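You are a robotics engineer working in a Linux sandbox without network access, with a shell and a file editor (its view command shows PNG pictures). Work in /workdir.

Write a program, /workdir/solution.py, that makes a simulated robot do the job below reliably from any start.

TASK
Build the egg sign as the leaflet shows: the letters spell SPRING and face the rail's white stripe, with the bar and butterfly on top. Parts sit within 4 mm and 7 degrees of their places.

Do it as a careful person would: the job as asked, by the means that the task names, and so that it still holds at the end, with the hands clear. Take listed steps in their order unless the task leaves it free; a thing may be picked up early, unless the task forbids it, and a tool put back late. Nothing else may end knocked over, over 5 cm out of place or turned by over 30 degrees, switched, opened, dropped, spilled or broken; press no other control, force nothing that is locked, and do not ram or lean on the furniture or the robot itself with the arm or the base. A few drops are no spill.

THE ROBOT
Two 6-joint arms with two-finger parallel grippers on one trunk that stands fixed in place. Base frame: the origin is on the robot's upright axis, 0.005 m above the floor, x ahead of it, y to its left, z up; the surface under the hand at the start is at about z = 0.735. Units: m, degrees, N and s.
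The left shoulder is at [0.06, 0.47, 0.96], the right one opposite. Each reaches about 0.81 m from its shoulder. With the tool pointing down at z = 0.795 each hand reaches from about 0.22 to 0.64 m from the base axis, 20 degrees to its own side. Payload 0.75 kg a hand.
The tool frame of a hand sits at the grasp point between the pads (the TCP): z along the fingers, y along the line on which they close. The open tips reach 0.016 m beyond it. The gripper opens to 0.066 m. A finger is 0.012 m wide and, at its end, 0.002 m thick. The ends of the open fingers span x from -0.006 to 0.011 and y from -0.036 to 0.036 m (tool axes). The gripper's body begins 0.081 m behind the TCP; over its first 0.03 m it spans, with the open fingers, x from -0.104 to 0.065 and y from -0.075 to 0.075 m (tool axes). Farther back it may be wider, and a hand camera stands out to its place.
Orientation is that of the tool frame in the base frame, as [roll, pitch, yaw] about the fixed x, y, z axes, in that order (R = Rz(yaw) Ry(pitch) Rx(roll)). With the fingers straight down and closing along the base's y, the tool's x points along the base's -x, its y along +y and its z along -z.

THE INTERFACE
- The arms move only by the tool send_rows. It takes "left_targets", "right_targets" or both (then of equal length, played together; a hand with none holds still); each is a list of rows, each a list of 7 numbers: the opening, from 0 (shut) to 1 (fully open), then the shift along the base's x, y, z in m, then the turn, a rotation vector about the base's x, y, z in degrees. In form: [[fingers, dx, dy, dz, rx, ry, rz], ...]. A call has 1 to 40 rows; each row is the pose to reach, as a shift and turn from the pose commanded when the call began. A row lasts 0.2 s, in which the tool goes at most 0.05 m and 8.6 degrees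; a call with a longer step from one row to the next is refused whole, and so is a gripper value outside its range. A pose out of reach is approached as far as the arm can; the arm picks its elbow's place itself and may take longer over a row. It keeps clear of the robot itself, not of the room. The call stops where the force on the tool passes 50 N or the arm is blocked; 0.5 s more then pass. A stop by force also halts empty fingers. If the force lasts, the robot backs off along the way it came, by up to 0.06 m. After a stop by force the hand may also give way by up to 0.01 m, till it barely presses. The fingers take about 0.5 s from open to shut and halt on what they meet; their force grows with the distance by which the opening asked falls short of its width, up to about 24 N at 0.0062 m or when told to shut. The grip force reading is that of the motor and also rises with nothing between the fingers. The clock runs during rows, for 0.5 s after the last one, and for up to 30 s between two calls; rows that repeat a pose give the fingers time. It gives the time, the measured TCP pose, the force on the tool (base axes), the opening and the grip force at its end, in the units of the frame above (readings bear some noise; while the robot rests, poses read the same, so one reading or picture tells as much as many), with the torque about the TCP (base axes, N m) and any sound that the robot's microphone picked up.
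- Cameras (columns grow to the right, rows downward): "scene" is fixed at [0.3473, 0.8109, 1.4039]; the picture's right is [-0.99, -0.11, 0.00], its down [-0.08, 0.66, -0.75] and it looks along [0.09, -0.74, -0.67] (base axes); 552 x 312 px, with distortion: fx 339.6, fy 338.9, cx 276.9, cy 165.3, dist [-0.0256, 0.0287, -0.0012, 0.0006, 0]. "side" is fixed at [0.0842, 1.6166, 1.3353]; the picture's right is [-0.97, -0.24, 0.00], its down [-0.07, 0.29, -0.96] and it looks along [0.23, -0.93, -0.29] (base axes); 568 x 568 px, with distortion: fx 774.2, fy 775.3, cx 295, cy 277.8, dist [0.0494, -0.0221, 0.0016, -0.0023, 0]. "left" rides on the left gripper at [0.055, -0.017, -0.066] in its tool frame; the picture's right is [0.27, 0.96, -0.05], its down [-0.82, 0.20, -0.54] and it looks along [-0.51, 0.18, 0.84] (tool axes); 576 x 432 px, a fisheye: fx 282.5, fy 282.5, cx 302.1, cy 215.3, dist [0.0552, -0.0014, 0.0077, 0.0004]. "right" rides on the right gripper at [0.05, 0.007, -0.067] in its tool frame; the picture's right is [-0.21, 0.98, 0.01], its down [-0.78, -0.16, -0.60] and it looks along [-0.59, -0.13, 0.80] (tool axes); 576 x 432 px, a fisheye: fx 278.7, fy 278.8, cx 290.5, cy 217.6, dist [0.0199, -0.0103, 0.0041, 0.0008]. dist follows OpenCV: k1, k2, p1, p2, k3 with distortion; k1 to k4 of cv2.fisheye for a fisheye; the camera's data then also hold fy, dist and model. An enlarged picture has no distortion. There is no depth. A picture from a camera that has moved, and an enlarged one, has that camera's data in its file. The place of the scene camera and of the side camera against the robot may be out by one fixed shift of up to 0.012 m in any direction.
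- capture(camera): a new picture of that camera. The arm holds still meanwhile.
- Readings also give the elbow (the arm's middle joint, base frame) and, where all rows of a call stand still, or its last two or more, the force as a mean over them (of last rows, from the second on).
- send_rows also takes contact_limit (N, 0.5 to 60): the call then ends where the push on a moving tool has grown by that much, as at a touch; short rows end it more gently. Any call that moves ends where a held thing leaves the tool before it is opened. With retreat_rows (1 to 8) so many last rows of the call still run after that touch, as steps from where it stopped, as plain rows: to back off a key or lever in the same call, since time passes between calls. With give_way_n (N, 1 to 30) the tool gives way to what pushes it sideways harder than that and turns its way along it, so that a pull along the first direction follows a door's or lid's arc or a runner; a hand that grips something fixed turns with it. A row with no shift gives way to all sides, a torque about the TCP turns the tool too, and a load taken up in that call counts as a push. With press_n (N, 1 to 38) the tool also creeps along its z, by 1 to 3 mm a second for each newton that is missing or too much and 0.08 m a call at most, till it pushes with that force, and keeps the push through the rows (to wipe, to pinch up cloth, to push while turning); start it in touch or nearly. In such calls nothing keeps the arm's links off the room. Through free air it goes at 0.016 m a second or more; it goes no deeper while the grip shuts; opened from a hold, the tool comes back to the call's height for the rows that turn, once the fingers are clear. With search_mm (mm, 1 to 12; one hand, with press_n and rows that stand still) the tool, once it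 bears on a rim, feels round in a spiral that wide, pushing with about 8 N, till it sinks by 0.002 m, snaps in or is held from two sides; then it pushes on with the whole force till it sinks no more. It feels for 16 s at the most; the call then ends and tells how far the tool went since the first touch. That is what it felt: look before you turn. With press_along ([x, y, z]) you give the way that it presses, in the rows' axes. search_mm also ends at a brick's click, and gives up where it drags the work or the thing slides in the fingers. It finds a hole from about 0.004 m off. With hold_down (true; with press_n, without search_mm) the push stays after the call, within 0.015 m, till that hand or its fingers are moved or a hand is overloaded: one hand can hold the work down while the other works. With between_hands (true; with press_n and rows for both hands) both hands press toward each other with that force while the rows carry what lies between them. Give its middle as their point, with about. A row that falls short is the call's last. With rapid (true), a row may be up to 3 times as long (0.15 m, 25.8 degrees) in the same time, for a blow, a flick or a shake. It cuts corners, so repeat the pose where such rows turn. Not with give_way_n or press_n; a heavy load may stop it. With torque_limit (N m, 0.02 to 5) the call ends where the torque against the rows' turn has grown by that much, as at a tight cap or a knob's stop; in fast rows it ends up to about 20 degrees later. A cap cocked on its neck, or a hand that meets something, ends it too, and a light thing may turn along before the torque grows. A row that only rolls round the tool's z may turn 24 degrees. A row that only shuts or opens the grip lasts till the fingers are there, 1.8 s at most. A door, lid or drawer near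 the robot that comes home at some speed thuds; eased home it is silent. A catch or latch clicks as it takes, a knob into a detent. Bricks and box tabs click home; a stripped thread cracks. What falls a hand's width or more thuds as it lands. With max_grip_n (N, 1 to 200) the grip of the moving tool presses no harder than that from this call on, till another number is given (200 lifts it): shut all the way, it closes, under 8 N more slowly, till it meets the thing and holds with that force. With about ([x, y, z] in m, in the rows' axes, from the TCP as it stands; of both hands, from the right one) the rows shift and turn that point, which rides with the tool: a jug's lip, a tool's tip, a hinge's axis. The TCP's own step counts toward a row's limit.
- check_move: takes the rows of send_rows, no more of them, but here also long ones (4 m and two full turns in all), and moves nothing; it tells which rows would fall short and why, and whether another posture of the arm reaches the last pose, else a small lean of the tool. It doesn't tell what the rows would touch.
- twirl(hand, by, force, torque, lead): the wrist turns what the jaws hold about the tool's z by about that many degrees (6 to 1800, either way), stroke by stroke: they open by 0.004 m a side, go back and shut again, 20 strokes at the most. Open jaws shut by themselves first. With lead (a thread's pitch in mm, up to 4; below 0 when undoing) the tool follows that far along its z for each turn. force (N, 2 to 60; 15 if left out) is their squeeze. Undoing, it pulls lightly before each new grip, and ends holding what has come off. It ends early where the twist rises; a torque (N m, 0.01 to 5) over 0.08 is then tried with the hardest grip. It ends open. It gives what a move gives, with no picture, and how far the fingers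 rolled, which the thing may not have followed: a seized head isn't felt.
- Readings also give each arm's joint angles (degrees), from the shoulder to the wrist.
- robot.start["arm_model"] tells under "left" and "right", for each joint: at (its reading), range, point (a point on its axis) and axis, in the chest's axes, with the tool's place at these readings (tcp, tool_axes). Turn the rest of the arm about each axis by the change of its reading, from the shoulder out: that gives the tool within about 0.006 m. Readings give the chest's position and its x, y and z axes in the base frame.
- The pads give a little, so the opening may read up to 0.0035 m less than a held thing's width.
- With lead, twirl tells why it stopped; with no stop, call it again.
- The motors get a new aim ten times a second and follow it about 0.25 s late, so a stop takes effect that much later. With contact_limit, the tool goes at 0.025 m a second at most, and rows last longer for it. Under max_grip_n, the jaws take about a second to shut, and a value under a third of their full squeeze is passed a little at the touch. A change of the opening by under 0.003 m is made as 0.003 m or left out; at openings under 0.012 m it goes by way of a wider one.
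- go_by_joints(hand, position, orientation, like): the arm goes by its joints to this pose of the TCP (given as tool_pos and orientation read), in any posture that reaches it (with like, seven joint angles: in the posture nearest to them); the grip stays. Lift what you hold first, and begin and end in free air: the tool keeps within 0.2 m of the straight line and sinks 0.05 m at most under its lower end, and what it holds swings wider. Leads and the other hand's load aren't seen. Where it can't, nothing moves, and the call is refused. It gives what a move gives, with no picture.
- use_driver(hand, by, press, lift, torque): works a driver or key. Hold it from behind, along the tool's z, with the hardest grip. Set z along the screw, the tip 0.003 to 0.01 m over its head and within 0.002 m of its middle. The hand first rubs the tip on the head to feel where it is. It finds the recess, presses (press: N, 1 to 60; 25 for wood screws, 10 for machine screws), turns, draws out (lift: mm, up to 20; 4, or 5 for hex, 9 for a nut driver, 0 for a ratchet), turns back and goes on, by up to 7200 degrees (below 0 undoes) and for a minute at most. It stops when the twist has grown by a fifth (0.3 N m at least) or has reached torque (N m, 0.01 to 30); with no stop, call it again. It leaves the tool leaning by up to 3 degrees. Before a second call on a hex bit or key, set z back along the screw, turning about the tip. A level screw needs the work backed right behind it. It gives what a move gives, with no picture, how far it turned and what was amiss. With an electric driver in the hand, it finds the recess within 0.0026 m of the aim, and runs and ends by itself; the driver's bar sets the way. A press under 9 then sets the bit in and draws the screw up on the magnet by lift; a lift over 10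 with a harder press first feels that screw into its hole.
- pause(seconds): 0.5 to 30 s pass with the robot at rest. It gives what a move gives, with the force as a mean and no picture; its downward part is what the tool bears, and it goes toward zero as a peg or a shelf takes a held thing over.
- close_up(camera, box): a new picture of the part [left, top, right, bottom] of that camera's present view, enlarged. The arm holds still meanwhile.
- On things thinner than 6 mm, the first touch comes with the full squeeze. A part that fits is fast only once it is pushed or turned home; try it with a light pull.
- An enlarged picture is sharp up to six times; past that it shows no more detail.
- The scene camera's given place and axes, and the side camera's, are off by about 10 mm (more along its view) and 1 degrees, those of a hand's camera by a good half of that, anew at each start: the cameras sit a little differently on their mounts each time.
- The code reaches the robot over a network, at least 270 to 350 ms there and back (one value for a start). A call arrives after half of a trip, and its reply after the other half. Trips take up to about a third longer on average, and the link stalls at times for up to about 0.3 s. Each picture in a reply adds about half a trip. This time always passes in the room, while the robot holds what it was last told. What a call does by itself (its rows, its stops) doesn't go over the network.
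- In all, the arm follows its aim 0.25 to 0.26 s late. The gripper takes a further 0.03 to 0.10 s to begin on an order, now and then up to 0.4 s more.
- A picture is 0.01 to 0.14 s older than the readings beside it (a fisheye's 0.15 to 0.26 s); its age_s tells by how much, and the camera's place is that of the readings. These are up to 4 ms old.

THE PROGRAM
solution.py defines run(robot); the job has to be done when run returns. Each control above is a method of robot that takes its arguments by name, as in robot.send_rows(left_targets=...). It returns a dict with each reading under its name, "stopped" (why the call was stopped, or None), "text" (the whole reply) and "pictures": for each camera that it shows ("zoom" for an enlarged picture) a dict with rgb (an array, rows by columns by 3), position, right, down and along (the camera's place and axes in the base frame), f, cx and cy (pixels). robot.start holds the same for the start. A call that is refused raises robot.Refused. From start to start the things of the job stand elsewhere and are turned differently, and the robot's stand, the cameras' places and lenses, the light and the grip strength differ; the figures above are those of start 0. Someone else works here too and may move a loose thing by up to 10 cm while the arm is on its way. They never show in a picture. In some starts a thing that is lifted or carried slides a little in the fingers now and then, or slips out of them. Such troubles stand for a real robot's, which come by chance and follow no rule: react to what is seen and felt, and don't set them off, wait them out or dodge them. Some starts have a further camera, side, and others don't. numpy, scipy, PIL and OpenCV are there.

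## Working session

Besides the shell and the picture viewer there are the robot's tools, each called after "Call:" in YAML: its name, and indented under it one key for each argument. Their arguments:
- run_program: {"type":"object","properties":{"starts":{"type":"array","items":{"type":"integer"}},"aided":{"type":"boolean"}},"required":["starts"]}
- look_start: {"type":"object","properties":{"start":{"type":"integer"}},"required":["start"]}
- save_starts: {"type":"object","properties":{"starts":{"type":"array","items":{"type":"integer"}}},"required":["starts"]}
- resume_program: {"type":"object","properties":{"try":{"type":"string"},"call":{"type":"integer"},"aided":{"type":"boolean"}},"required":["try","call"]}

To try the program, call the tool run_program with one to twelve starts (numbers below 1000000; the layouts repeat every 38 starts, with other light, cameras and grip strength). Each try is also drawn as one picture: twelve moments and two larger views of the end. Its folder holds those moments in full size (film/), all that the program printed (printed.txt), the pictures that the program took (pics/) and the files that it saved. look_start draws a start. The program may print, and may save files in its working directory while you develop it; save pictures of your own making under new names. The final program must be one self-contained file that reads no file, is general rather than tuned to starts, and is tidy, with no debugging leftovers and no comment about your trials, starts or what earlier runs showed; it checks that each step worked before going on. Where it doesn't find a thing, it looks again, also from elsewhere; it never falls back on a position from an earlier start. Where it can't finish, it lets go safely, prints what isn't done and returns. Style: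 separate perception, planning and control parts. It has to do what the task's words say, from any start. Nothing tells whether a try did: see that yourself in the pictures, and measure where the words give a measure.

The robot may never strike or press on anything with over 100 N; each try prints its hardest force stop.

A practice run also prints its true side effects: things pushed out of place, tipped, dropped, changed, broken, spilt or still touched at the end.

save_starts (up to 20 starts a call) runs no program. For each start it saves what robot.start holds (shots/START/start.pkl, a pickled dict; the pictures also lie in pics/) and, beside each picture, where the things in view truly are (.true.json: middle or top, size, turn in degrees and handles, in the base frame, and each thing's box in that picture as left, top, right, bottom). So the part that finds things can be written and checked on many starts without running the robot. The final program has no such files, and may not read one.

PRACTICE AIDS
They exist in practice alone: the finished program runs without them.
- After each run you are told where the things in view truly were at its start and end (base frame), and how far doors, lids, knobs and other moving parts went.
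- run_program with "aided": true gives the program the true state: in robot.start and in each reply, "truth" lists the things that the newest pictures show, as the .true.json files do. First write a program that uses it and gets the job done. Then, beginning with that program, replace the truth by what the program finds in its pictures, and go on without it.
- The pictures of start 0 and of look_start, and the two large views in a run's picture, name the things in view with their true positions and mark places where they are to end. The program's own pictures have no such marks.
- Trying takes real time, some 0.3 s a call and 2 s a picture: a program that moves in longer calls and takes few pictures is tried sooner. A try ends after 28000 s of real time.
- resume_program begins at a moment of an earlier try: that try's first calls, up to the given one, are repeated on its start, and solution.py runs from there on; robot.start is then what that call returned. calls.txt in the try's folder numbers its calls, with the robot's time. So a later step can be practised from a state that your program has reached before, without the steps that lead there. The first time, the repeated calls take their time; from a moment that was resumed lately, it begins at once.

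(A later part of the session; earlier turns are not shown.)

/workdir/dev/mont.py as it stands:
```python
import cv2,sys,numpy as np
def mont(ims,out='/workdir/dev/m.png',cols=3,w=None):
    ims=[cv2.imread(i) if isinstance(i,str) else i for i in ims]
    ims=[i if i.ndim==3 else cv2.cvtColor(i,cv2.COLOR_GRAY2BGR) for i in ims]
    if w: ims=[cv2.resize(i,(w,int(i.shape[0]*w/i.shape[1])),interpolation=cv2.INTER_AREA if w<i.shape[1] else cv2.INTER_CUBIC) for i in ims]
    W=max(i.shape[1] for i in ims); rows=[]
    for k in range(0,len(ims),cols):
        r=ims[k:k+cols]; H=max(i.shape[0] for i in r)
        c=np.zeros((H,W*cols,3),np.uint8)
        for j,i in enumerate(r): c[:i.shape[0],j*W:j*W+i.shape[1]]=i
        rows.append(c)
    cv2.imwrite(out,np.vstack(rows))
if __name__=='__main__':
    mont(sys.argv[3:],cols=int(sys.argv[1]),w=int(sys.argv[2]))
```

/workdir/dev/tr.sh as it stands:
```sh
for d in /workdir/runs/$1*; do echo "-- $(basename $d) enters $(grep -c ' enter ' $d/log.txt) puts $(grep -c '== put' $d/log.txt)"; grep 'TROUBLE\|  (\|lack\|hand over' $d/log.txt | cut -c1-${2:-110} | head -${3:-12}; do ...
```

Call:
run_program:
  starts: [168,171,175,147,176,177,179,180,183,184,186,187]
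  aided: true

```text
start 168: the program ran to its end; ended at 892 s after 520 calls; force stops 0; side effects: none; picture: runs/028_start168/film.png
truly, at the start (base frame, m): slotted sign rail middle [0.391, 0.058, 0.751], turned -73.0 degrees; top bar middle [0.433, 0.393, 0.755], turned -15.0 degrees; wooden butterfly middle [0.512, 0.276, 0.786], turned 94.0 degrees; beaded spindle middle [0.328, 0.282, 0.811], turned 50.0 degrees; beaded spindle middle [0.416, 0.279, 0.811], turned 161.0 degrees; letter egg middle [0.406, -0.299, 0.783], turned 101.0 degrees; letter egg middle [0.507, -0.207, 0.783], turned -79.0 degrees; letter egg middle [0.42, -0.37, 0.783], turned 101.0 degrees; letter egg middle [0.52, -0.277, 0.783], turned 101.0 degrees; letter egg middle [0.393, -0.229, 0.783], turned -79.0 degrees; letter egg middle [0.534, -0.348, 0.783], turned 101.0 degrees; letter board middle [0.473, -0.286, 0.751], turned -79.0 degrees; spindle board middle [0.436, 0.312, 0.754], turned -92.0 degrees; spray bottle middle [0.589, -0.559, 0.873], turned 48.0 degrees
truly, at the end (base frame, m): slotted sign rail middle [0.392, 0.06, 0.751], turned -74.0 degrees; top bar middle [0.393, 0.059, 0.856], turned -74.0 degrees; wooden butterfly middle [0.393, 0.058, 0.88], turned 106.0 degrees; beaded spindle middle [0.351, 0.205, 0.806], turned 64.0 degrees; beaded spindle middle [0.434, -0.086, 0.806], turned -179.0 degrees; letter egg middle [0.361, 0.169, 0.784], turned -74.0 degrees; letter egg middle [0.374, 0.126, 0.784], turned -75.0 degrees; letter egg middle [0.386, 0.082, 0.784], turned -75.0 degrees; letter egg middle [0.398, 0.038, 0.784], turned -74.0 degrees; letter egg middle [0.411, -0.006, 0.784], turned -74.0 degrees; letter egg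 middle [0.424, -0.05, 0.784], turned -75.0 degrees; spindle board middle [0.436, 0.312, 0.754], turned -92.0 degrees; spray bottle middle [0.589, -0.559, 0.873], turned 48.0 degrees
True
10 done 0 troubles 1109 107 GOOD 2.4mm 1deg

start 171: the program ran to its end; ended at 964 s after 552 calls; force stops 0; side effects: none; picture: runs/028_start171/film.png
truly, at the start (base frame, m): slotted sign rail middle [0.581, 0.01, 0.76], turned -42.0 degrees; top bar middle [0.556, 0.34, 0.77], turned -1.0 degrees; wooden butterfly middle [0.649, 0.262, 0.798], turned 93.0 degrees; beaded spindle middle [0.451, 0.265, 0.824], turned -72.0 degrees; beaded spindle middle [0.545, 0.263, 0.824], turned -103.0 degrees; letter egg middle [0.61, -0.423, 0.794], turned 89.0 degrees; letter egg middle [0.487, -0.268, 0.794], turned 89.0 degrees; letter egg middle [0.486, -0.344, 0.794], turned -91.0 degrees; letter egg middle [0.612, -0.269, 0.794], turned 92.0 degrees; letter egg middle [0.485, -0.421, 0.794], turned 93.0 degrees; letter egg middle [0.611, -0.346, 0.794], turned -91.0 degrees; spray bottle middle [0.519, 0.535, 0.881], turned -34.0 degrees; letter board middle [0.559, -0.346, 0.759], turned -91.0 degrees
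truly, at the end (base frame, m): slotted sign rail middle [0.41, -0.025, 0.76], turned -89.0 degrees; top bar middle [0.41, -0.026, 0.872], turned -89.0 degrees; wooden butterfly middle [0.41, -0.027, 0.899], turned 91.0 degrees; beaded spindle middle [0.408, 0.137, 0.819], turned -71.0 degrees; beaded spindle middle [0.413, -0.188, 0.819], turned -83.0 degrees; letter egg middle [0.409, 0.097, 0.795], turned -88.0 degrees; letter egg middle [0.409, 0.048, 0.795], turned -90.0 degrees; letter egg middle [0.41, -0.001, 0.795], turned -88.0 degrees; letter egg middle [0.411, -0.05, 0.795], turned -90.0 degrees; letter egg middle [0.411, -0.098, 0.795], turned -90.0 degrees; letter egg middle [0.412, -0.148, 0.795], turned -90.0 degrees; spray bottle middle [0.519, 0.535, 0.881], turned -34.0 degrees
True
10 done 0 troubles 1136 110 GOOD 2.0mm 1deg

start 175: the program ran to its end; ended at 884 s after 516 calls; force stops 0; side effects: none; picture: runs/028_start175/film.png
truly, at the start (base frame, m): slotted sign rail middle [0.549, 0.056, 0.755], turned -9.0 degrees; top bar middle [0.515, 0.316, 0.765], turned 173.0 degrees; wooden butterfly middle [0.584, 0.25, 0.791], turned 82.0 degrees; beaded spindle middle [0.397, 0.277, 0.817], turned -106.0 degrees; beaded spindle middle [0.486, 0.264, 0.817], turned -166.0 degrees; letter egg middle [0.534, -0.278, 0.787], turned 115.0 degrees; letter egg middle [0.457, -0.395, 0.787], turned 115.0 degrees; letter egg middle [0.395, -0.262, 0.787], turned 115.0 degrees; letter egg middle [0.503, -0.211, 0.787], turned -65.0 degrees; letter egg middle [0.426, -0.328, 0.787], turned -65.0 degrees; letter egg middle [0.566, -0.345, 0.787], turned 115.0 degrees; letter board middle [0.489, -0.299, 0.755], turned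 -65.0 degrees; spindle board middle [0.51, 0.296, 0.758], turned -98.0 degrees
truly, at the end (base frame, m): slotted sign rail middle [0.38, -0.019, 0.755], turned -75.0 degrees; top bar middle [0.381, -0.019, 0.862], turned -76.0 degrees; wooden butterfly middle [0.381, -0.019, 0.888], turned 104.0 degrees; beaded spindle middle [0.42, -0.169, 0.812], turned -114.0 degrees; beaded spindle middle [0.341, 0.131, 0.812], turned -145.0 degrees; letter egg middle [0.351, 0.094, 0.788], turned -75.0 degrees; letter egg middle [0.363, 0.049, 0.788], turned -75.0 degrees; letter egg middle [0.375, 0.004, 0.788], turned -75.0 degrees; letter egg middle [0.386, -0.042, 0.788], turned -75.0 degrees; letter egg middle [0.398, -0.087, 0.788], turned -75.0 degrees; letter egg middle [0.41, -0.132, 0.788], turned -75.0 degrees
True
10 done 0 troubles 1077 95 GOOD 1.3mm 1deg

start 147: the program ran to its end; ended at 1214 s after 703 calls; force stops 0; side effects: none; picture: runs/028_start147/film.png
truly, at the start (base frame, m): slotted sign rail middle [0.473, 0.112, 0.747], turned 76.0 degrees; top bar middle [0.668, 0.432, 0.749], turned -98.0 degrees; wooden butterfly middle [0.614, 0.384, 0.786], turned -86.0 degrees; beaded spindle middle [0.41, 0.378, 0.814], turned -129.0 degrees; beaded spindle middle [0.507, 0.381, 0.814], turned -51.0 degrees; letter egg middle [0.651, -0.263, 0.782], turned -72.0 degrees; letter egg middle [0.479, -0.152, 0.782], turned 108.0 degrees; letter egg middle [0.503, -0.228, 0.782], turned 108.0 degrees; letter egg middle [0.626, -0.187, 0.782], turned -72.0 degrees; letter egg middle [0.528, -0.303, 0.782], turned -72.0 degrees; letter egg middle [0.601, -0.112, 0.782], turned -72.0 degrees; letter board middle [0.575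, -0.204, 0.747], turned -72.0 degrees; spindle board middle [0.527, 0.419, 0.75], turned -88.0 degrees
truly, at the end (base frame, m): slotted sign rail middle [0.418, 0.098, 0.747], turned 86.0 degrees; top bar middle [0.418, 0.098, 0.863], turned 86.0 degrees; wooden butterfly middle [0.419, 0.097, 0.891], turned 86.0 degrees; beaded spindle middle [0.407, -0.07, 0.808], turned -138.0 degrees; beaded spindle middle [0.429, 0.265, 0.808], turned 125.0 degrees; letter egg middle [0.41, -0.028, 0.783], turned 86.0 degrees; letter egg middle [0.413, 0.022, 0.783], turned 86.0 degrees; letter egg middle [0.416, 0.072, 0.783], turned 86.0 degrees; letter egg middle [0.42, 0.123, 0.783], turned 85.0 degrees; letter egg middle [0.423, 0.173, 0.783], turned 86.0 degrees; letter egg middle [0.426, 0.223, 0.783], turned 86.0 degrees; spray bottle middle [0.486, 0.627, 0.868], turned 171.0 degrees
True
10 done 0 troubles 1371 129 GOOD 1.4mm 1deg

start 176: the program ran to its end; ended at 511 s after 157 calls; force stops 0; side effects: none; picture: runs/028_start176/film.png
truly, at the start (base frame, m): slotted sign rail middle [0.542, 0.033, 0.756], turned 24.0 degrees; top bar middle [0.555, 0.285, 0.766], turned 174.0 degrees; wooden butterfly middle [0.632, 0.221, 0.792], turned 97.0 degrees; beaded spindle middle [0.445, 0.197, 0.817], turned -105.0 degrees; beaded spindle middle [0.534, 0.208, 0.817], turned -107.0 degrees; letter egg middle [0.521, -0.431, 0.788], turned -115.0 degrees; letter egg middle [0.444, -0.314, 0.788], turned -116.0 degrees; letter egg middle [0.413, -0.381, 0.788], turned -115.0 degrees; letter egg middle [0.475, -0.248, 0.788], turned 65.0 degrees; letter egg middle [0.583, -0.298, 0.788], turned 65.0 degrees; letter egg middle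 [0.552, -0.364, 0.788], turned 65.0 degrees; spray bottle middle [0.572, 0.471, 0.878], turned 46.0 degrees; letter board middle [0.507, -0.343, 0.755], turned -115.0 degrees
truly, at the end (base frame, m): slotted sign rail middle [0.542, 0.033, 0.756], turned 24.0 degrees; top bar middle [0.555, 0.285, 0.766], turned 174.0 degrees; wooden butterfly middle [0.632, 0.221, 0.792], turned 97.0 degrees; beaded spindle middle [0.445, 0.197, 0.817], turned -105.0 degrees; beaded spindle middle [0.534, 0.208, 0.817], turned -107.0 degrees; letter egg middle [0.521, -0.431, 0.788], turned -115.0 degrees; letter egg middle [0.444, -0.314, 0.788], turned -116.0 degrees; letter egg middle [0.413, -0.381, 0.788], turned -115.0 degrees; letter egg middle [0.475, -0.248, 0.788], turned 65.0 degrees; letter egg middle [0.583, -0.298, 0.788], turned 65.0 degrees; letter egg middle [0.552, -0.364, 0.788], turned 65.0 degrees; spray bottle middle [0.572, 0.471, 0.878], turned 46.0 degrees
False
0 done 3 troubles 481 115 BAD 460.0mm 140deg

start 177: the program ran to its end; ended at 903 s after 506 calls; force stops 0; side effects: none; picture: runs/028_start177/film.png
truly, at the start (base frame, m): slotted sign rail middle [0.532, 0.021, 0.755], turned 13.0 degrees; top bar middle [0.519, 0.353, 0.757], turned 101.0 degrees; wooden butterfly middle [0.579, 0.349, 0.793], turned 103.0 degrees; beaded spindle middle [0.386, 0.303, 0.82], turned 25.0 degrees; beaded spindle middle [0.477, 0.325, 0.82], turned -172.0 degrees; letter egg middle [0.355, -0.321, 0.789], turned -97.0 degrees; letter egg middle [0.48, -0.329, 0.789], turned -95.0 degrees; letter egg middle [0.485, -0.252, 0.789], turned -94.0 degrees; letter egg middle [0.349, -0.398, 0.789], turned -94.0 degrees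; letter egg middle [0.36, -0.244, 0.789], turned -96.0 degrees; letter egg middle [0.475, -0.407, 0.789], turned -92.0 degrees; letter board middle [0.428, -0.326, 0.754], turned -94.0 degrees
truly, at the end (base frame, m): slotted sign rail middle [0.362, -0.003, 0.755], turned 68.0 degrees; top bar middle [0.362, -0.003, 0.868], turned 68.0 degrees; wooden butterfly middle [0.362, -0.003, 0.894], turned 68.0 degrees; beaded spindle middle [0.422, 0.149, 0.814], turned 171.0 degrees; beaded spindle middle [0.301, -0.154, 0.814], turned -177.0 degrees; letter egg middle [0.316, -0.117, 0.79], turned 68.0 degrees; letter egg middle [0.334, -0.071, 0.79], turned 67.0 degrees; letter egg middle [0.353, -0.025, 0.79], turned 67.0 degrees; letter egg middle [0.371, 0.02, 0.79], turned 68.0 degrees; letter egg middle [0.389, 0.066, 0.79], turned 68.0 degrees; letter egg middle [0.407, 0.112, 0.79], turned 68.0 degrees; letter board middle [0.427, -0.326, 0.754], turned -94.0 degrees
True
10 done 0 troubles 1068 97 GOOD 1.4mm 1deg

start 179: the program ran to its end; ended at 1122 s after 657 calls; force stops 0; side effects: none; picture: runs/028_start179/film.png
truly, at the start (base frame, m): slotted sign rail middle [0.574, 0.075, 0.756], turned -32.0 degrees; top bar middle [0.544, 0.439, 0.765], turned 12.0 degrees; wooden butterfly middle [0.642, 0.369, 0.791], turned 100.0 degrees; beaded spindle middle [0.458, 0.337, 0.816], turned -132.0 degrees; beaded spindle middle [0.545, 0.352, 0.816], turned -159.0 degrees; letter egg middle [0.489, -0.271, 0.788], turned 112.0 degrees; letter egg middle [0.517, -0.338, 0.788], turned 112.0 degrees; letter egg middle [0.571, -0.159, 0.788], turned -68.0 degrees; letter egg middle [0.462, -0.204, 0.788], turned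 114.0 degrees; letter egg middle [0.626, -0.294, 0.788], turned 112.0 degrees; letter egg middle [0.599, -0.227, 0.788], turned 112.0 degrees; letter board middle [0.553, -0.245, 0.755], turned -68.0 degrees
truly, at the end (base frame, m): slotted sign rail middle [0.421, 0.021, 0.756], turned -91.0 degrees; top bar middle [0.42, 0.02, 0.861], turned -91.0 degrees; wooden butterfly middle [0.421, 0.021, 0.886], turned 89.0 degrees; beaded spindle middle [0.423, 0.174, 0.811], turned -138.0 degrees; beaded spindle middle [0.418, -0.133, 0.811], turned -154.0 degrees; letter egg middle [0.423, 0.136, 0.789], turned -91.0 degrees; letter egg middle [0.422, 0.09, 0.789], turned -91.0 degrees; letter egg middle [0.421, 0.044, 0.789], turned -91.0 degrees; letter egg middle [0.42, -0.002, 0.789], turned -91.0 degrees; letter egg middle [0.42, -0.048, 0.789], turned -91.0 degrees; letter egg middle [0.418, -0.095, 0.789], turned -91.0 degrees
True
10 done 0 troubles 1322 132 GOOD 1.7mm 0deg

start 180: the program ran to its end; ended at 902 s after 525 calls; force stops 0; side effects: none; picture: runs/028_start180/film.png
truly, at the start (base frame, m): slotted sign rail middle [0.513, 0.011, 0.757], turned 150.0 degrees; top bar middle [0.482, 0.329, 0.762], turned 16.0 degrees; wooden butterfly middle [0.545, 0.222, 0.795], turned 83.0 degrees; beaded spindle middle [0.346, 0.246, 0.822], turned 9.0 degrees; beaded spindle middle [0.44, 0.235, 0.822], turned -174.0 degrees; letter egg middle [0.307, -0.197, 0.791], turned -89.0 degrees; letter egg middle [0.31, -0.275, 0.791], turned 89.0 degrees; letter egg middle [0.436, -0.269, 0.791], turned -88.0 degrees; letter egg middle [0.433, -0.192, 0.791], turned -88.0 degrees; letter egg middle [0.313, -0.352, 0.791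], turned -88.0 degrees; letter egg middle [0.439, -0.347, 0.791], turned 92.0 degrees; letter board middle [0.383, -0.272, 0.757], turned -88.0 degrees; spindle board middle [0.466, 0.269, 0.76], turned -97.0 degrees
truly, at the end (base frame, m): slotted sign rail middle [0.449, -0.023, 0.757], turned 167.0 degrees; top bar middle [0.45, -0.023, 0.871], turned 167.0 degrees; wooden butterfly middle [0.45, -0.024, 0.897], turned 167.0 degrees; beaded spindle middle [0.289, 0.012, 0.817], turned -86.0 degrees; beaded spindle middle [0.609, -0.059, 0.817], turned -119.0 degrees; letter egg middle [0.569, -0.05, 0.792], turned 167.0 degrees; letter egg middle [0.521, -0.039, 0.792], turned 167.0 degrees; letter egg middle [0.473, -0.029, 0.792], turned 167.0 degrees; letter egg middle [0.425, -0.019, 0.792], turned 167.0 degrees; letter egg middle [0.377, -0.008, 0.792], turned 167.0 degrees; letter egg middle [0.328, 0.003, 0.792], turned 167.0 degrees; letter board middle [0.383, -0.272, 0.757], turned -88.0 degrees
True
10 done 0 troubles 1094 98 GOOD 1.9mm 0deg

start 183: the program ran to its end; ended at 1035 s after 589 calls; force stops 0; side effects: none; picture: runs/028_start183/film.png
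truly, at the start (base frame, m): slotted sign rail middle [0.527, 0.082, 0.76], turned -29.0 degrees; top bar middle [0.591, 0.436, 0.77], turned 169.0 degrees; wooden butterfly middle [0.571, 0.349, 0.796], turned -93.0 degrees; beaded spindle middle [0.381, 0.359, 0.822], turned -18.0 degrees; beaded spindle middle [0.471, 0.354, 0.822], turned 108.0 degrees; letter egg middle [0.447, -0.219, 0.793], turned -94.0 degrees; letter egg middle [0.567, -0.228, 0.793], turned -94.0 degrees; letter egg middle [0.572, -0.154, 0.793], turned -94.0 degrees; letter egg middle [0.441, -0.293, 0.793], turned -94.0 degrees; letter egg middle [0.561, -0.302, 0.793], turned -97.0 degrees; letter egg middle [0.452, -0.145, 0.793], turned 86.0 degrees; letter board middle [0.517, -0.225, 0.759], turned -94.0 degrees
truly, at the end (base frame, m): slotted sign rail middle [0.38, 0.089, 0.76], turned -81.0 degrees; top bar middle [0.38, 0.089, 0.868], turned 98.0 degrees; wooden butterfly middle [0.38, 0.088, 0.894], turned -81.0 degrees; beaded spindle middle [0.403, -0.066, 0.817], turned 24.0 degrees; beaded spindle middle [0.357, 0.243, 0.817], turned 119.0 degrees; letter egg middle [0.363, 0.205, 0.794], turned -81.0 degrees; letter egg middle [0.37, 0.159, 0.794], turned -81.0 degrees; letter egg middle [0.377, 0.113, 0.794], turned -81.0 degrees; letter egg middle [0.383, 0.066, 0.794], turned -81.0 degrees; letter egg middle [0.39, 0.019, 0.794], turned -82.0 degrees; letter egg middle [0.398, -0.027, 0.794], turned -82.0 degrees; spindle board middle [0.493, 0.388, 0.762], turned -93.0 degrees
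True
10 done 2 troubles 1228 125 GOOD 1.6mm 1deg

start 184: the program ran to its end; ended at 885 s after 518 calls; force stops 0; side effects: none; picture: runs/028_start184/film.png
truly, at the start (base frame, m): slotted sign rail middle [0.513, 0.079, 0.762], turned 141.0 degrees; top bar middle [0.577, 0.448, 0.769], turned 138.0 degrees; wooden butterfly middle [0.591, 0.357, 0.798], turned 87.0 degrees; beaded spindle middle [0.402, 0.367, 0.823], turned 29.0 degrees; beaded spindle middle [0.492, 0.362, 0.823], turned -9.0 degrees; letter egg middle [0.418, -0.247, 0.794], turned 70.0 degrees; letter egg middle [0.505, -0.357, 0.794], turned -110.0 degrees; letter egg middle [0.53, -0.288, 0.794], turned 70.0 degrees; letter egg middle [0.393, -0.316, 0.794], turned -110.0 degrees; letter egg middle [0.556, -0.219, 0.794], turned 74.0 degrees; letter egg middle [0.444, -0.178, 0.794], turned 70.0 degrees; letter board middle [0.484, -0.271, 0.761], turned -110.0 degrees; spindle board middle [0.513, 0.396, 0.764], turned -93.0 degrees; spray bottle middle [0.65, -0.51, 0.884], turned 42.0 degrees
truly, at the end (base frame, m): slotted sign rail middle [0.357, 0.057, 0.762], turned 87.0 degrees; top bar middle [0.357, 0.058, 0.869], turned 87.0 degrees; wooden butterfly middle [0.357, 0.057, 0.894], turned -92.0 degrees; beaded spindle middle [0.35, -0.097, 0.818], turned 14.0 degrees; beaded spindle middle [0.364, 0.212, 0.818], turned 170.0 degrees; letter egg middle [0.352, -0.059, 0.795], turned 87.0 degrees; letter egg middle [0.353, -0.012, 0.795], turned 87.0 degrees; letter egg middle [0.356, 0.034, 0.795], turned 87.0 degrees; letter egg middle [0.358, 0.081, 0.795], turned 87.0 degrees; letter egg middle [0.361, 0.128, 0.795], turned 87.0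 degrees; letter egg middle [0.363, 0.174, 0.795], turned 87.0 degrees
True
10 done 0 troubles 1078 113 GOOD 1.5mm 1deg

start 186: the program ran to its end; ended at 866 s after 507 calls; force stops 0; side effects: none; picture: runs/028_start186/film.png
truly, at the start (base frame, m): slotted sign rail middle [0.459, 0.033, 0.76], turned 51.0 degrees; top bar middle [0.47, 0.371, 0.767], turned -173.0 degrees; wooden butterfly middle [0.496, 0.273, 0.796], turned -90.0 degrees; beaded spindle middle [0.31, 0.27, 0.821], turned -98.0 degrees; beaded spindle middle [0.398, 0.272, 0.821], turned 93.0 degrees; letter egg middle [0.508, -0.228, 0.792], turned 86.0 degrees; letter egg middle [0.38, -0.364, 0.792], turned 86.0 degrees; letter egg middle [0.391, -0.219, 0.792], turned 83.0 degrees; letter egg middle [0.503, -0.3, 0.792], turned -94.0 degrees; letter egg middle [0.385, -0.292, 0.792], turned -94.0 degrees; letter egg middle [0.497, -0.373, 0.792], turned 86.0 degrees; letter board middle [0.454, -0.297, 0.76], turned -94.0 degrees; spindle board middle [0.417, 0.306, 0.763], turned -89.0 degrees
truly, at the end (base frame, m): slotted sign rail middle [0.364, 0.015, 0.76], turned 71.0 degrees; top bar middle [0.364, 0.015, 0.866], turned 71.0 degrees; wooden butterfly middle [0.364, 0.014, 0.891], turned -109.0 degrees; beaded spindle middle [0.313, -0.129, 0.816], turned -105.0 degrees; beaded spindle middle [0.415, 0.16, 0.816], turned -107.0 degrees; letter egg middle [0.326, -0.093, 0.793], turned 70.0 degrees; letter egg middle [0.341, -0.05, 0.793], turned 70.0 degrees; letter egg middle [0.357, -0.006, 0.793], turned 70.0 degrees; letter egg middle [0.372, 0.037, 0.793], turned 70.0 degrees; letter egg middle [0.387, 0.081, 0.793], turned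 70.0 degrees; letter egg middle [0.402, 0.124, 0.793], turned 70.0 degrees; spindle board middle [0.415, 0.306, 0.763], turned -89.0 degrees; letter board middle [0.452, -0.297, 0.76], turned -94.0 degrees
True
10 done 0 troubles 1084 115 GOOD 1.6mm 1deg

start 187: the program ran to its end; ended at 898 s after 509 calls; force stops 0; side effects: none; picture: runs/028_start187/film.png
truly, at the start (base frame, m): slotted sign rail middle [0.48, 0.002, 0.744], turned 179.0 degrees; top bar middle [0.389, 0.423, 0.751], turned -153.0 degrees; wooden butterfly middle [0.491, 0.367, 0.779], turned -82.0 degrees; beaded spindle middle [0.314, 0.341, 0.803], turned -156.0 degrees; beaded spindle middle [0.398, 0.353, 0.803], turned 128.0 degrees; letter egg middle [0.338, -0.252, 0.775], turned -111.0 degrees; letter egg middle [0.368, -0.189, 0.775], turned 65.0 degrees; letter egg middle [0.5, -0.174, 0.775], turned 65.0 degrees; letter egg middle [0.47, -0.237, 0.775], turned 65.0 degrees; letter egg middle [0.397, -0.126, 0.775], turned 65.0 degrees; letter egg middle [0.441, -0.3, 0.775], turned 65.0 degrees; letter board middle [0.427, -0.217, 0.744], turned -115.0 degrees; spindle board middle [0.412, 0.389, 0.747], turned -82.0 degrees
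truly, at the end (base frame, m): slotted sign rail middle [0.434, -0.01, 0.744], turned -179.0 degrees; top bar middle [0.434, -0.009, 0.846], turned 1.0 degrees; wooden butterfly middle [0.435, -0.009, 0.87], turned 1.0 degrees; beaded spindle middle [0.287, -0.013, 0.798], turned 106.0 degrees; beaded spindle middle [0.581, -0.006, 0.798], turned 139.0 degrees; letter egg middle [0.545, -0.007, 0.776], turned -180.0 degrees; letter egg middle [0.501, -0.008, 0.776], turned -180.0 degrees; letter egg middle [0.456, -0.009, 0.776], turned -180.0 degrees; letter egg middle [0.412, -0.01, 0.776], turned -179.0 degrees; letter egg middle [0.367, -0.011, 0.776], turned -180.0 degrees; letter egg middle [0.324, -0.012, 0.776], turned -180.0 degrees; spindle board middle [0.411, 0.389, 0.747], turned -82.0 degrees
True
10 done 0 troubles 1101 102 GOOD 1.5mm 1deg
```

```bash
cd /workdir; cut -c1-170 runs/028_start176/log.txt | grep -v scores | head -70; bash dev/tr.sh 028
```

```text
#1 out 1.0,0.7,70.0/0.0,0.0,0.0 room=32.4
#4 out 0.0,0.0,14.0/0.0,0.0,0.0 room=24.68
#8 chose body=rail share=0.9725 found=True
#11 chose body=rail share=0.85 found=False
#14 chose body=rail share=0.85 found=False
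#17 chose body=rail share=1 found=True
#20 chose body=rail share=1 found=True
#23 chose body=rail share=0.9693 found=True
#26 chose body=rail share=0.85 found=False
#29 chose body=rail share=0.85 found=False
#32 chose body=rail share=0.85 found=False
#35 chose body=rail share=0.85 found=False
#38 chose body=rail share=1 found=True
#41 chose body=rail share=1 found=True
#44 chose body=rail share=0.85 found=False
#47 chose body=rail share=0.85 found=False
#50 chose body=rail share=0.85 found=False
#53 chose body=rail share=0.85 found=False
#54 TROUBLE the rail cannot be found
#60 chose body=rail share=1 found=True
#63 chose body=rail share=0.85 found=False
#66 chose body=rail share=0.85 found=False
#69 chose body=rail share=1 found=True
#72 chose body=rail share=1 found=True
#75 chose body=rail share=0.9693 found=True
#78 chose body=rail share=0.85 found=False
#81 chose body=rail share=0.85 found=False
#84 chose body=rail share=0.85 found=False
#87 chose body=rail share=0.85 found=False
#90 chose body=rail share=1 found=True
#93 chose body=rail share=1 found=True
#96 chose body=rail share=0.85 found=False
#99 chose body=rail share=0.85 found=False
#102 chose body=rail share=0.85 found=False
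#105 chose body=rail share=0.85 found=False
#106 TROUBLE the rail cannot be found
#110 chose body=rail share=1 found=True
#113 chose body=rail share=0.85 found=False
#116 chose body=rail share=0.85 found=False
#119 chose body=rail share=1 found=True
#122 chose body=rail share=1 found=True
#125 chose body=rail share=0.9702 found=True
#128 chose body=rail share=0.85 found=False
#131 chose body=rail share=0.85 found=False
#134 chose body=rail share=0.85 found=False
#137 chose body=rail share=0.85 found=False
#140 chose body=rail share=1 found=True
#143 chose body=rail share=1 found=True
#146 chose body=rail share=0.85 found=False
#149 chose body=rail share=0.85 found=False
#152 chose body=rail share=0.85 found=False
#155 chose body=rail share=0.85 found=False
#156 TROUBLE the rail cannot be found
-- 028_start147 enters 15 puts 13
#112   (true: slotted sign rail moved [-55. -13.   0.])
#353 == hand over egg N cost=5.93
#460 == hand over egg G cost=5.986
-- 028_start168 enters 19 puts 10
-- 028_start171 enters 11 puts 10
#55   (true: slotted sign rail moved [-156.  -32.    0.])
#74   (true: slotted sign rail moved [-14.  -2.   0.])
-- 028_start175 enters 10 puts 10
#55   (true: slotted sign rail moved [-171.  -73.    0.])
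-- 028_start176 enters 0 puts 0
#54 TROUBLE the rail cannot be found
#106 TROUBLE the rail cannot be found
#156 TROUBLE the rail cannot be found
-- 028_start177 enters 10 puts 10
#51   (true: slotted sign rail moved [-168.  -22.    0.])
-- 028_start179 enters 20 puts 13
#54   (true: slotted sign rail moved [-154.  -54.    0.])
-- 028_start180 enters 10 puts 10
#53   (true: slotted sign rail moved [-65. -29.   0.])
-- 028_start183 enters 14 puts 11
#59 TROUBLE the fingers missed the rail
#74   (true: slotted sign rail moved [-147.    5.    0.])
#582 TROUBLE lost sight of the spindle 1
-- 028_start184 enters 14 puts 10
#54   (true: slotted sign rail moved [-155.  -21.    0.])
-- 028_start186 enters 12 puts 10
#54   (true: slotted sign rail moved [-95. -16.   0.])
-- 028_start187 enters 12 puts 10
#52   (true: slotted sign rail moved [-46. -10.   0.])
```

```bash
cd /workdir/dev; ls ../runs/028_start176/pics | head -20; python mont.py 3 480 ../runs/028_start176/pics/0{08,17,20,23,38,41}_*.png
```

```text
000_left.json
000_left.png
000_right.json
000_right.png
000_scene.json
000_scene.png
000_side.json
000_side.png
010_left.json
010_left.png
014_right.json
014_right.png
018_left.json
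018_left.png
022_right.json
022_right.png
026_left.json
026_left.png
030_right.json
030_right.png[ WARN:0@0.008] global loadsave.cpp:275 findDecoder imread_('../runs/028_start176/pics/008_*.png'): can't open/read file: check file path/integrity
[ WARN:0@0.008] global loadsave.cpp:275 findDecoder imread_('../runs/028_start176/pics/017_*.png'): can't open/read file: check file path/integrity
[ WARN:0@0.008] global loadsave.cpp:275 findDecoder imread_('../runs/028_start176/pics/020_*.png'): can't open/read file: check file path/integrity
[ WARN:0@0.008] global loadsave.cpp:275 findDecoder imread_('../runs/028_start176/pics/023_*.png'): can't open/read file: check file path/integrity
[ WARN:0@0.017] global loadsave.cpp:275 findDecoder imread_('../runs/028_start176/pics/041_*.png'): can't open/read file: check file path/integrity
Traceback (most recent call last):
  File "/workdir/dev/mont.py", line 14, in <module>
    mont(sys.argv[3:],cols=int(sys.argv[1]),w=int(sys.argv[2]))
    ~~~~^^^^^^^^^^^^^^^^^^^^^^^^^^^^^^^^^^^^^^^^^^^^^^^^^^^^^^^
  File "/workdir/dev/mont.py", line 4, in mont
    ims=[i if i.ndim==3 else cv2.cvtColor(i,cv2.COLOR_GRAY2BGR) for i in ims]
              ^^^^^^
AttributeError: 'NoneType' object has no attribute 'ndim'
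```

View /workdir/dev/m.png

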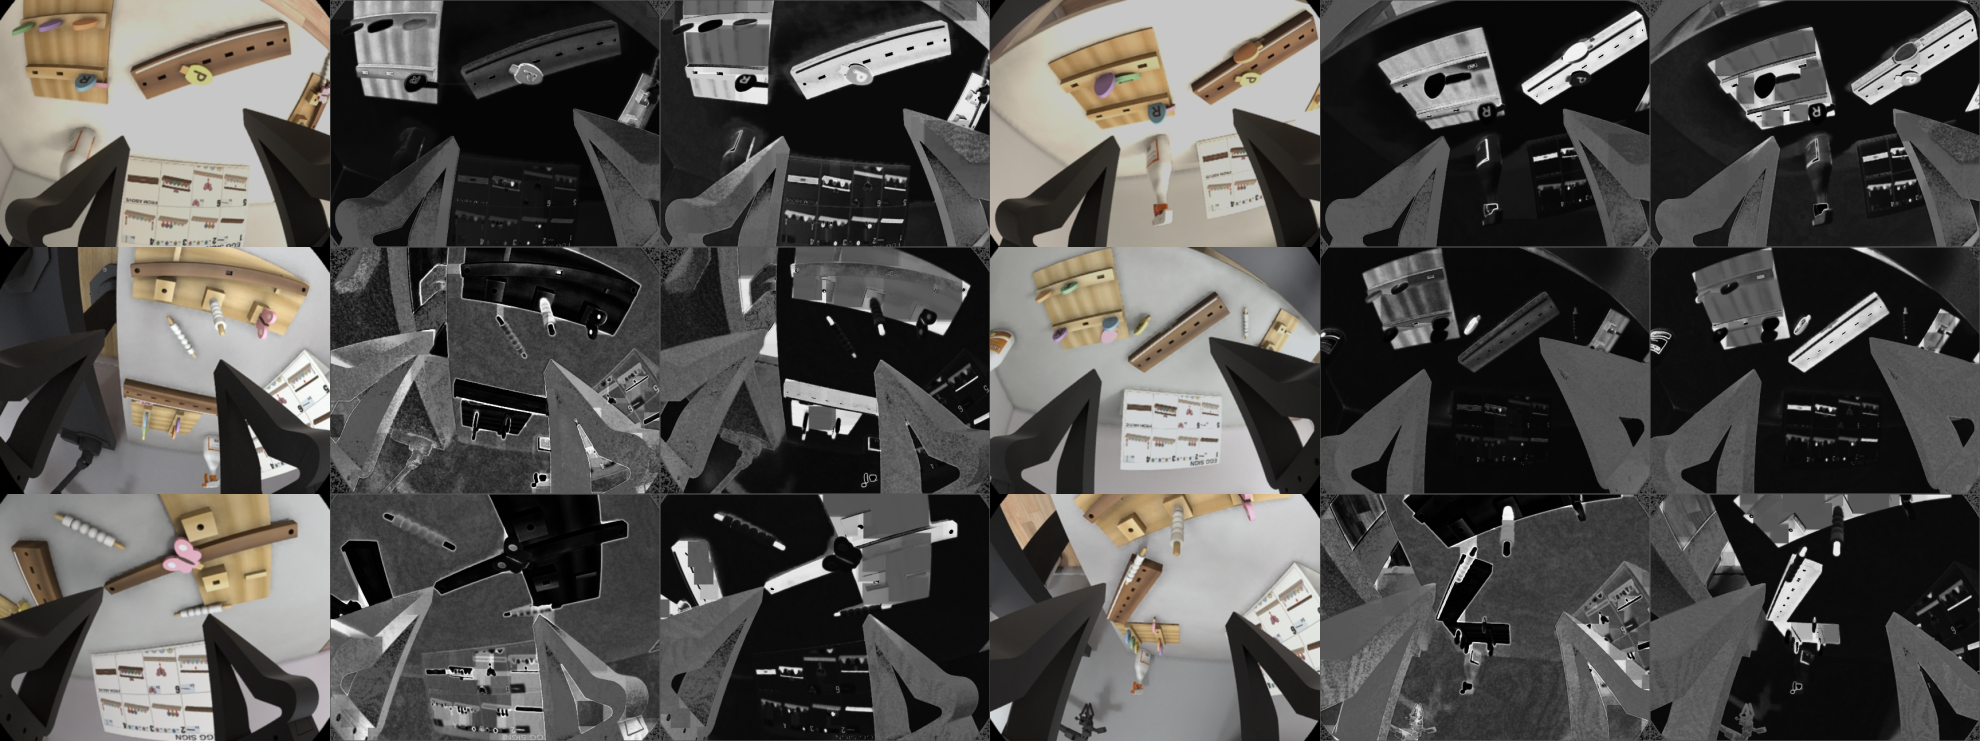

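```bash
cd /workdir/dev; F=($(ls ../runs/028_start176/pics/*.png | grep -v /000_)); python mont.py 3 400 ${F[0]} ${F[3]} ${F[4]} ${F[5]} ${F[10]} ${F[11]}; cat ../src/f_room.py
```

```text
# ====================================================================== planning: room, routes and viewpoints

# Balls that cover the hand, as (x, y, z, radius) in millimetres; a finger's y counts from its pad.
FINGER_BALLS = np.array([(1, 2, 13, 3), (6.5, 2, 13, 3), (-1, 4.5, 4, 5), (6.5, 4.5, 4, 5), (-4, 7, -7, 7), (7, 7, -7, 7),
                         (-7, 10, -20, 10), (9, 10, -20, 10), (-12, 16, -38, 15), (14, 16, -38, 15),
                         (-13, 18, -62, 19), (14, 18, -62, 19)])
PALM_BALLS = np.array([(0, -52, -101, 26), (0, 52, -101, 26), (0, 0, -110, 38), (42, 0, -104, 25), (-50, 0, -106, 25),
                       (-83, 0, -108, 24), (0, 0, -155, 45), (0, 0, -205, 48)])
CLUTTER_HEIGHT = 0.29
AMPLE = 0.05
FREE_AIR = 0.025
DRAWN_BACK = np.array([-25, 95]) * DEG


def hand_balls(arm, opening):
    finger = FINGER_BALLS * MM + (0, opening / 2, 0, 0)
    return np.vstack([finger, finger * (1, -1, 1, 1), PALM_BALLS * MM,
                      np.r_[carry(arm.mount.state, (0, 0, -12 * MM)), 18 * MM]])


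def part_balls(part, in_hand):
    centres, radius = part.shape.filling
    return np.insert(carry(in_hand, centres * part.mm), 3, radius * part.mm, axis=1)


def arm_balls(arm, tools, balls):
    """The centres, (pose, ball, 3), and the radii of the hand's balls and the forearm's."""
    elbow, wrist, _ = arm.kinematics.links(arm.kinematics.solve(tools)[0])
    hand = balls[:, :3] @ np.swapaxes(tools[:, :3, :3], 1, 2) + tools[:, None, :3, 3]
    forearm = wrist[:, None] + (elbow - wrist)[:, None] * np.array([0.25, 0.5, 0.75, 1.0])[:, None]
    return np.concatenate([hand, forearm], 1), np.r_[balls[:, 3], np.full(4, 0.045)]


def gaps(centres, radii, bodies):
    """For each pose, the least gap between its balls and the bodies; no more than AMPLE."""
    least = np.full(centres.shape[:2], AMPLE)
    for body in bodies:
        local = carry(inverse(body.drawing), centres)
        corners = body.shape.corners
        boxed = norm(local - np.clip(local, corners.min(0), corners.max(0))) * body.mm
        near = np.nonzero(boxed - radii < least)
        distance = body.shape.clearance(local[near]) * body.mm
        distance = np.where(distance > 0, np.maximum(distance, boxed[near]), distance)
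        least[near] = np.minimum(least[near], distance - radii[near[1]])
    return least.min(1)


def sweep(way):
    return np.abs(np.diff(way, axis=0)) @ (1, 1, 1, 0.4, 0.4, 0.3)


class Room:
    """Tells how much room a hand has. Only the space over the work and toward the robot is known to be
    free; elsewhere other things may stand, so the hands stay high."""

    def __init__(self, world, arms):
        self.world, self.arms = world, arms
        self.desk = self.free = None
        self.trunk = Body('trunk', trunk_shape([arm.kinematics.shoulder / MM for arm in arms]))
        fingers = [Body('finger', shape, state=shift(y=side * (FULL_OPENING / 2 - 3 * MM))) for side, shape in FINGERS.items()]
        self.fields = {arm: View(arm.robot.start['pictures'][arm.side], arm.mount, fingers) for arm in arms}

    def mark_out(self, views):
        """Notes where the table is certain to bear: under the work, and in front of it as far as its top is seen."""
        world = self.world
        corners = np.vstack([body.corners[:, :2] for body in world.known])
        shoulders = [arm.kinematics.shoulder[:2] + (-0.2, 0.15 * arm.sign) for arm in self.arms]
        bare = ndimage.binary_erosion(top_view(views, PAINTS['table'], world.height, world.known)[0] > 0.8, iterations=7)
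        in_front = (GRID[..., 0] < world.rail.position[0]) & (np.abs(GRID[..., 1] - world.rail.position[1]) < 0.3)
        self.desk = ConvexHull(np.vstack([corners, GRID[bare & in_front]])).equations
        self.free = ConvexHull(np.vstack([corners, shoulders])).equations

    def clutter_gaps(self, centres, radii):
        above = centres[..., 2] - radii - self.world.height - CLUTTER_HEIGHT
        inside = -AMPLE if self.free is None else 0.08 - beyond(self.free, centres) - radii
        return np.minimum(np.maximum(above, inside).min(1), AMPLE)

    def table_gaps(self, centres, radii):
        return (centres[..., 2] - radii).min(1) - self.world.height

    def balls(self, arm):
        balls = hand_balls(arm, arm.opening)
        return balls if arm.held is None else np.vstack([balls, part_balls(arm.held, arm.held.state)])

    def arm_gaps(self, centres, radii, other, tools):
        """The gaps to the other arm at any of these poses, less a margin."""
        theirs, their_radii = arm_balls(other, np.array(tools), self.balls(other))
        big = their_radii > 6 * MM
        theirs, their_radii = theirs[:, big].reshape(-1, 3), np.tile(their_radii[big], len(theirs))
        ours = centres[:, radii > 6 * MM]
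        distances = cdist(ours.reshape(-1, 3), theirs) - their_radii
        return (distances.min(1).reshape(ours.shape[:2]) - radii[radii > 6 * MM]).min(1) - 0.03

    def fixed_gaps(self, centres, radii, held):
        """The gaps to all but the arms and the held part. What may stand beside the work counts less."""
        bodies = [body for body in self.world.known if body is not held] + [self.trunk]
        clutter = self.clutter_gaps(centres, radii)
        return np.min([gaps(centres, radii, bodies), self.table_gaps(centres, radii),
                       np.where(clutter > 0, 0.02 + clutter, 0.02 + 0.2 * clutter)], axis=0)

    def clearance(self, arm, tools, other_tools=()):
        centres, radii = arm_balls(arm, tools, self.balls(arm))
        return np.minimum(self.fixed_gaps(centres, radii, arm.held),
                          self.arm_gaps(centres, radii, arm.other, [arm.other.tool.pose, *other_tools]))

    @staticmethod
    def ways(ends):
        """Ways between two postures, the plainest first: raised at the shoulder, then also drawn back."""
        def raised(angles):
            return ends - np.outer(angles, (0, DEG, 0, 0, 0, 0))

        random = np.random.default_rng(0)
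        ways = [raised(angles) for angles in itertools.product((0, 6, 14, 26), repeat=2)]
        for _ in range(250):
            vias = ends + (ends[::-1] - ends) * random.random((2, 6)) ** 3
            vias[:, 1:3] += (DRAWN_BACK - vias[:, 1:3]) * random.random((2, 2))
            ways.append(np.insert(raised(random.uniform(0, 20, 2)), 1, vias, axis=0))
        ways = [np.insert(ends, 1, way, axis=0) for way in ways]
        return sorted(ways, key=lambda way: sweep(way).sum() + 0.1 * len(way))

    def way_out(self, arm, start):
        """The nearest pose in free air to which a hand can go straight, upward and back along its fingers."""
        moves = box(*[np.arange(7) * 0.014] * 2, [0])
        tools = np.array([shift(z=up * share) @ start @ shift(z=-back * share)
                          for up, back, _ in moves for share in np.linspace(0, 1, 14)])
        room = np.where(arm.spare_reach(tools) >= min(arm.spare_reach(start), 0), self.clearance(arm, tools), -1)
        room = room.reshape(len(moves), -1)
        worth = 3 * np.minimum(room.min(1), 5 * MM) + np.minimum(room[:, -1], FREE_AIR) - 0.15 * norm(moves)
        return tools.reshape(len(moves), -1, 4, 4)[worth.argmax(), -1]

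    def route(self, arm, goal):
        """Joint waypoints to a pose, and how much room they lack."""
        ends = np.array([arm.true_angles(), arm.kinematics.solve(goal)[0]])
        at_ends = self.clearance(arm, arm.kinematics.tool(ends))

        def lack(way, stride):
            path = [np.linspace(a, b, int(length / stride) + 2) for a, b, length in zip(way, way[1:], sweep(way))]
            tools = arm.kinematics.tool(np.vstack(path))
            away = norm(tools[:, None, :3, 3] - tools[[0, -1], :3, 3])
            needed = np.minimum((at_ends - 2 * MM + 0.2 * np.maximum(away - 0.03, 0)).min(1), FREE_AIR)
            return max((needed - self.clearance(arm, tools)).max(), 0)

        best = None, np.inf
        for way in self.ways(ends):
            if lack(way, 4 * DEG) < best[1] - 1 * MM:
                best = min(best, (way[1:], lack(way, 0.8 * DEG)), key=lambda option: option[1])
            if best[1] <= 2 * MM:
                break
        return best

    def viewpoint(self, arm, points, cost, other_tools=(), distances=(0.2, 0.27, 0.35, 0.45, 0.58)):
        """A pose from which the hand's camera sees the points; cost(sights, distances) rates the lines of sight."""
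        target = points.mean(0)
        bearing, dip, distance, ahead, aside = np.array(list(itertools.product(
            np.arange(-180, 180, 12) * DEG, np.array([22, 32, 45, 60, 78]) * DEG, distances,
            np.array([18, 42]) * DEG, np.array([-30, 0, 30]) * DEG))).T
        eye = arm.mount.state[:3, 3]
        through_gap = ahead > 30 * DEG
        aside = np.where(through_gap, np.where(aside == 0, -eye[1] / 0.1, np.nan), aside)
        in_tool = unit(np.c_[-np.sin(ahead), np.tan(aside), np.cos(ahead)])
        with np.errstate(invalid='ignore'):
            slope = np.arccos(np.sin(dip) / np.cos(aside))
        heading = bearing - np.arctan2(in_tool[:, 1], np.cos(aside) * np.sin(slope))
        sights = np.c_[np.cos(dip) * np.cos(bearing), np.cos(dip) * np.sin(bearing), -np.sin(dip)]
        rotations = about_z(heading) @ about_y(np.pi - (slope - ahead))
        tools = poses(rotations, target - sights * distance[:, None] - rotations @ eye)
        some = np.flatnonzero(np.isfinite(slope))
        some = some[arm.spare_reach(tools[some]) > 0.015]
        travel = np.abs(arm.kinematics.solve(tools[some])[0] - arm.true_angles()).max(1)
        costs = cost(sights[some], distance[some]) + 0.15 * travel + 0.1 * through_gap[some]
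        blockers = self.world.known + arm.other.stance.bodies + [self.trunk]
        best, best_cost = None, np.inf
        for batch in np.array_split(np.argsort(costs), len(some) // 40 + 1):
            if not len(batch) or costs[batch[0]] > best_cost:
                break
            for k, room in zip(batch, self.clearance(arm, tools[some[batch]], other_tools)):
                if room > FREE_AIR and costs[k] < best_cost:
                    tool, field = tools[some[k]], self.fields[arm]
                    local = carry(inverse(tool), points)
                    seen = field.contains(field.project(local), 25) & field.sees(local, [])
                    if costs[k] + 4 * (1 - seen.mean()) < best_cost:
                        seen &= ~self.hidden(carry(tool, eye), points, blockers)
                    if costs[k] + 4 * (1 - seen.mean()) < best_cost:
                        best, best_cost = tool, costs[k] + 4 * (1 - seen.mean())
        return best

    @staticmethod
    def hidden(eye, points, bodies):
        """Which points are hidden by bodies other than those in which they lie."""
        hidden = np.zeros(len(points), bool)
        for body in bodies:
            back = inverse(body.drawing)
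            local = carry(back, points)
            hidden |= body.shape.hides(carry(back, eye), local, 1.0) & (body.shape.clearance(local) > 1.5)
        return hidden
```

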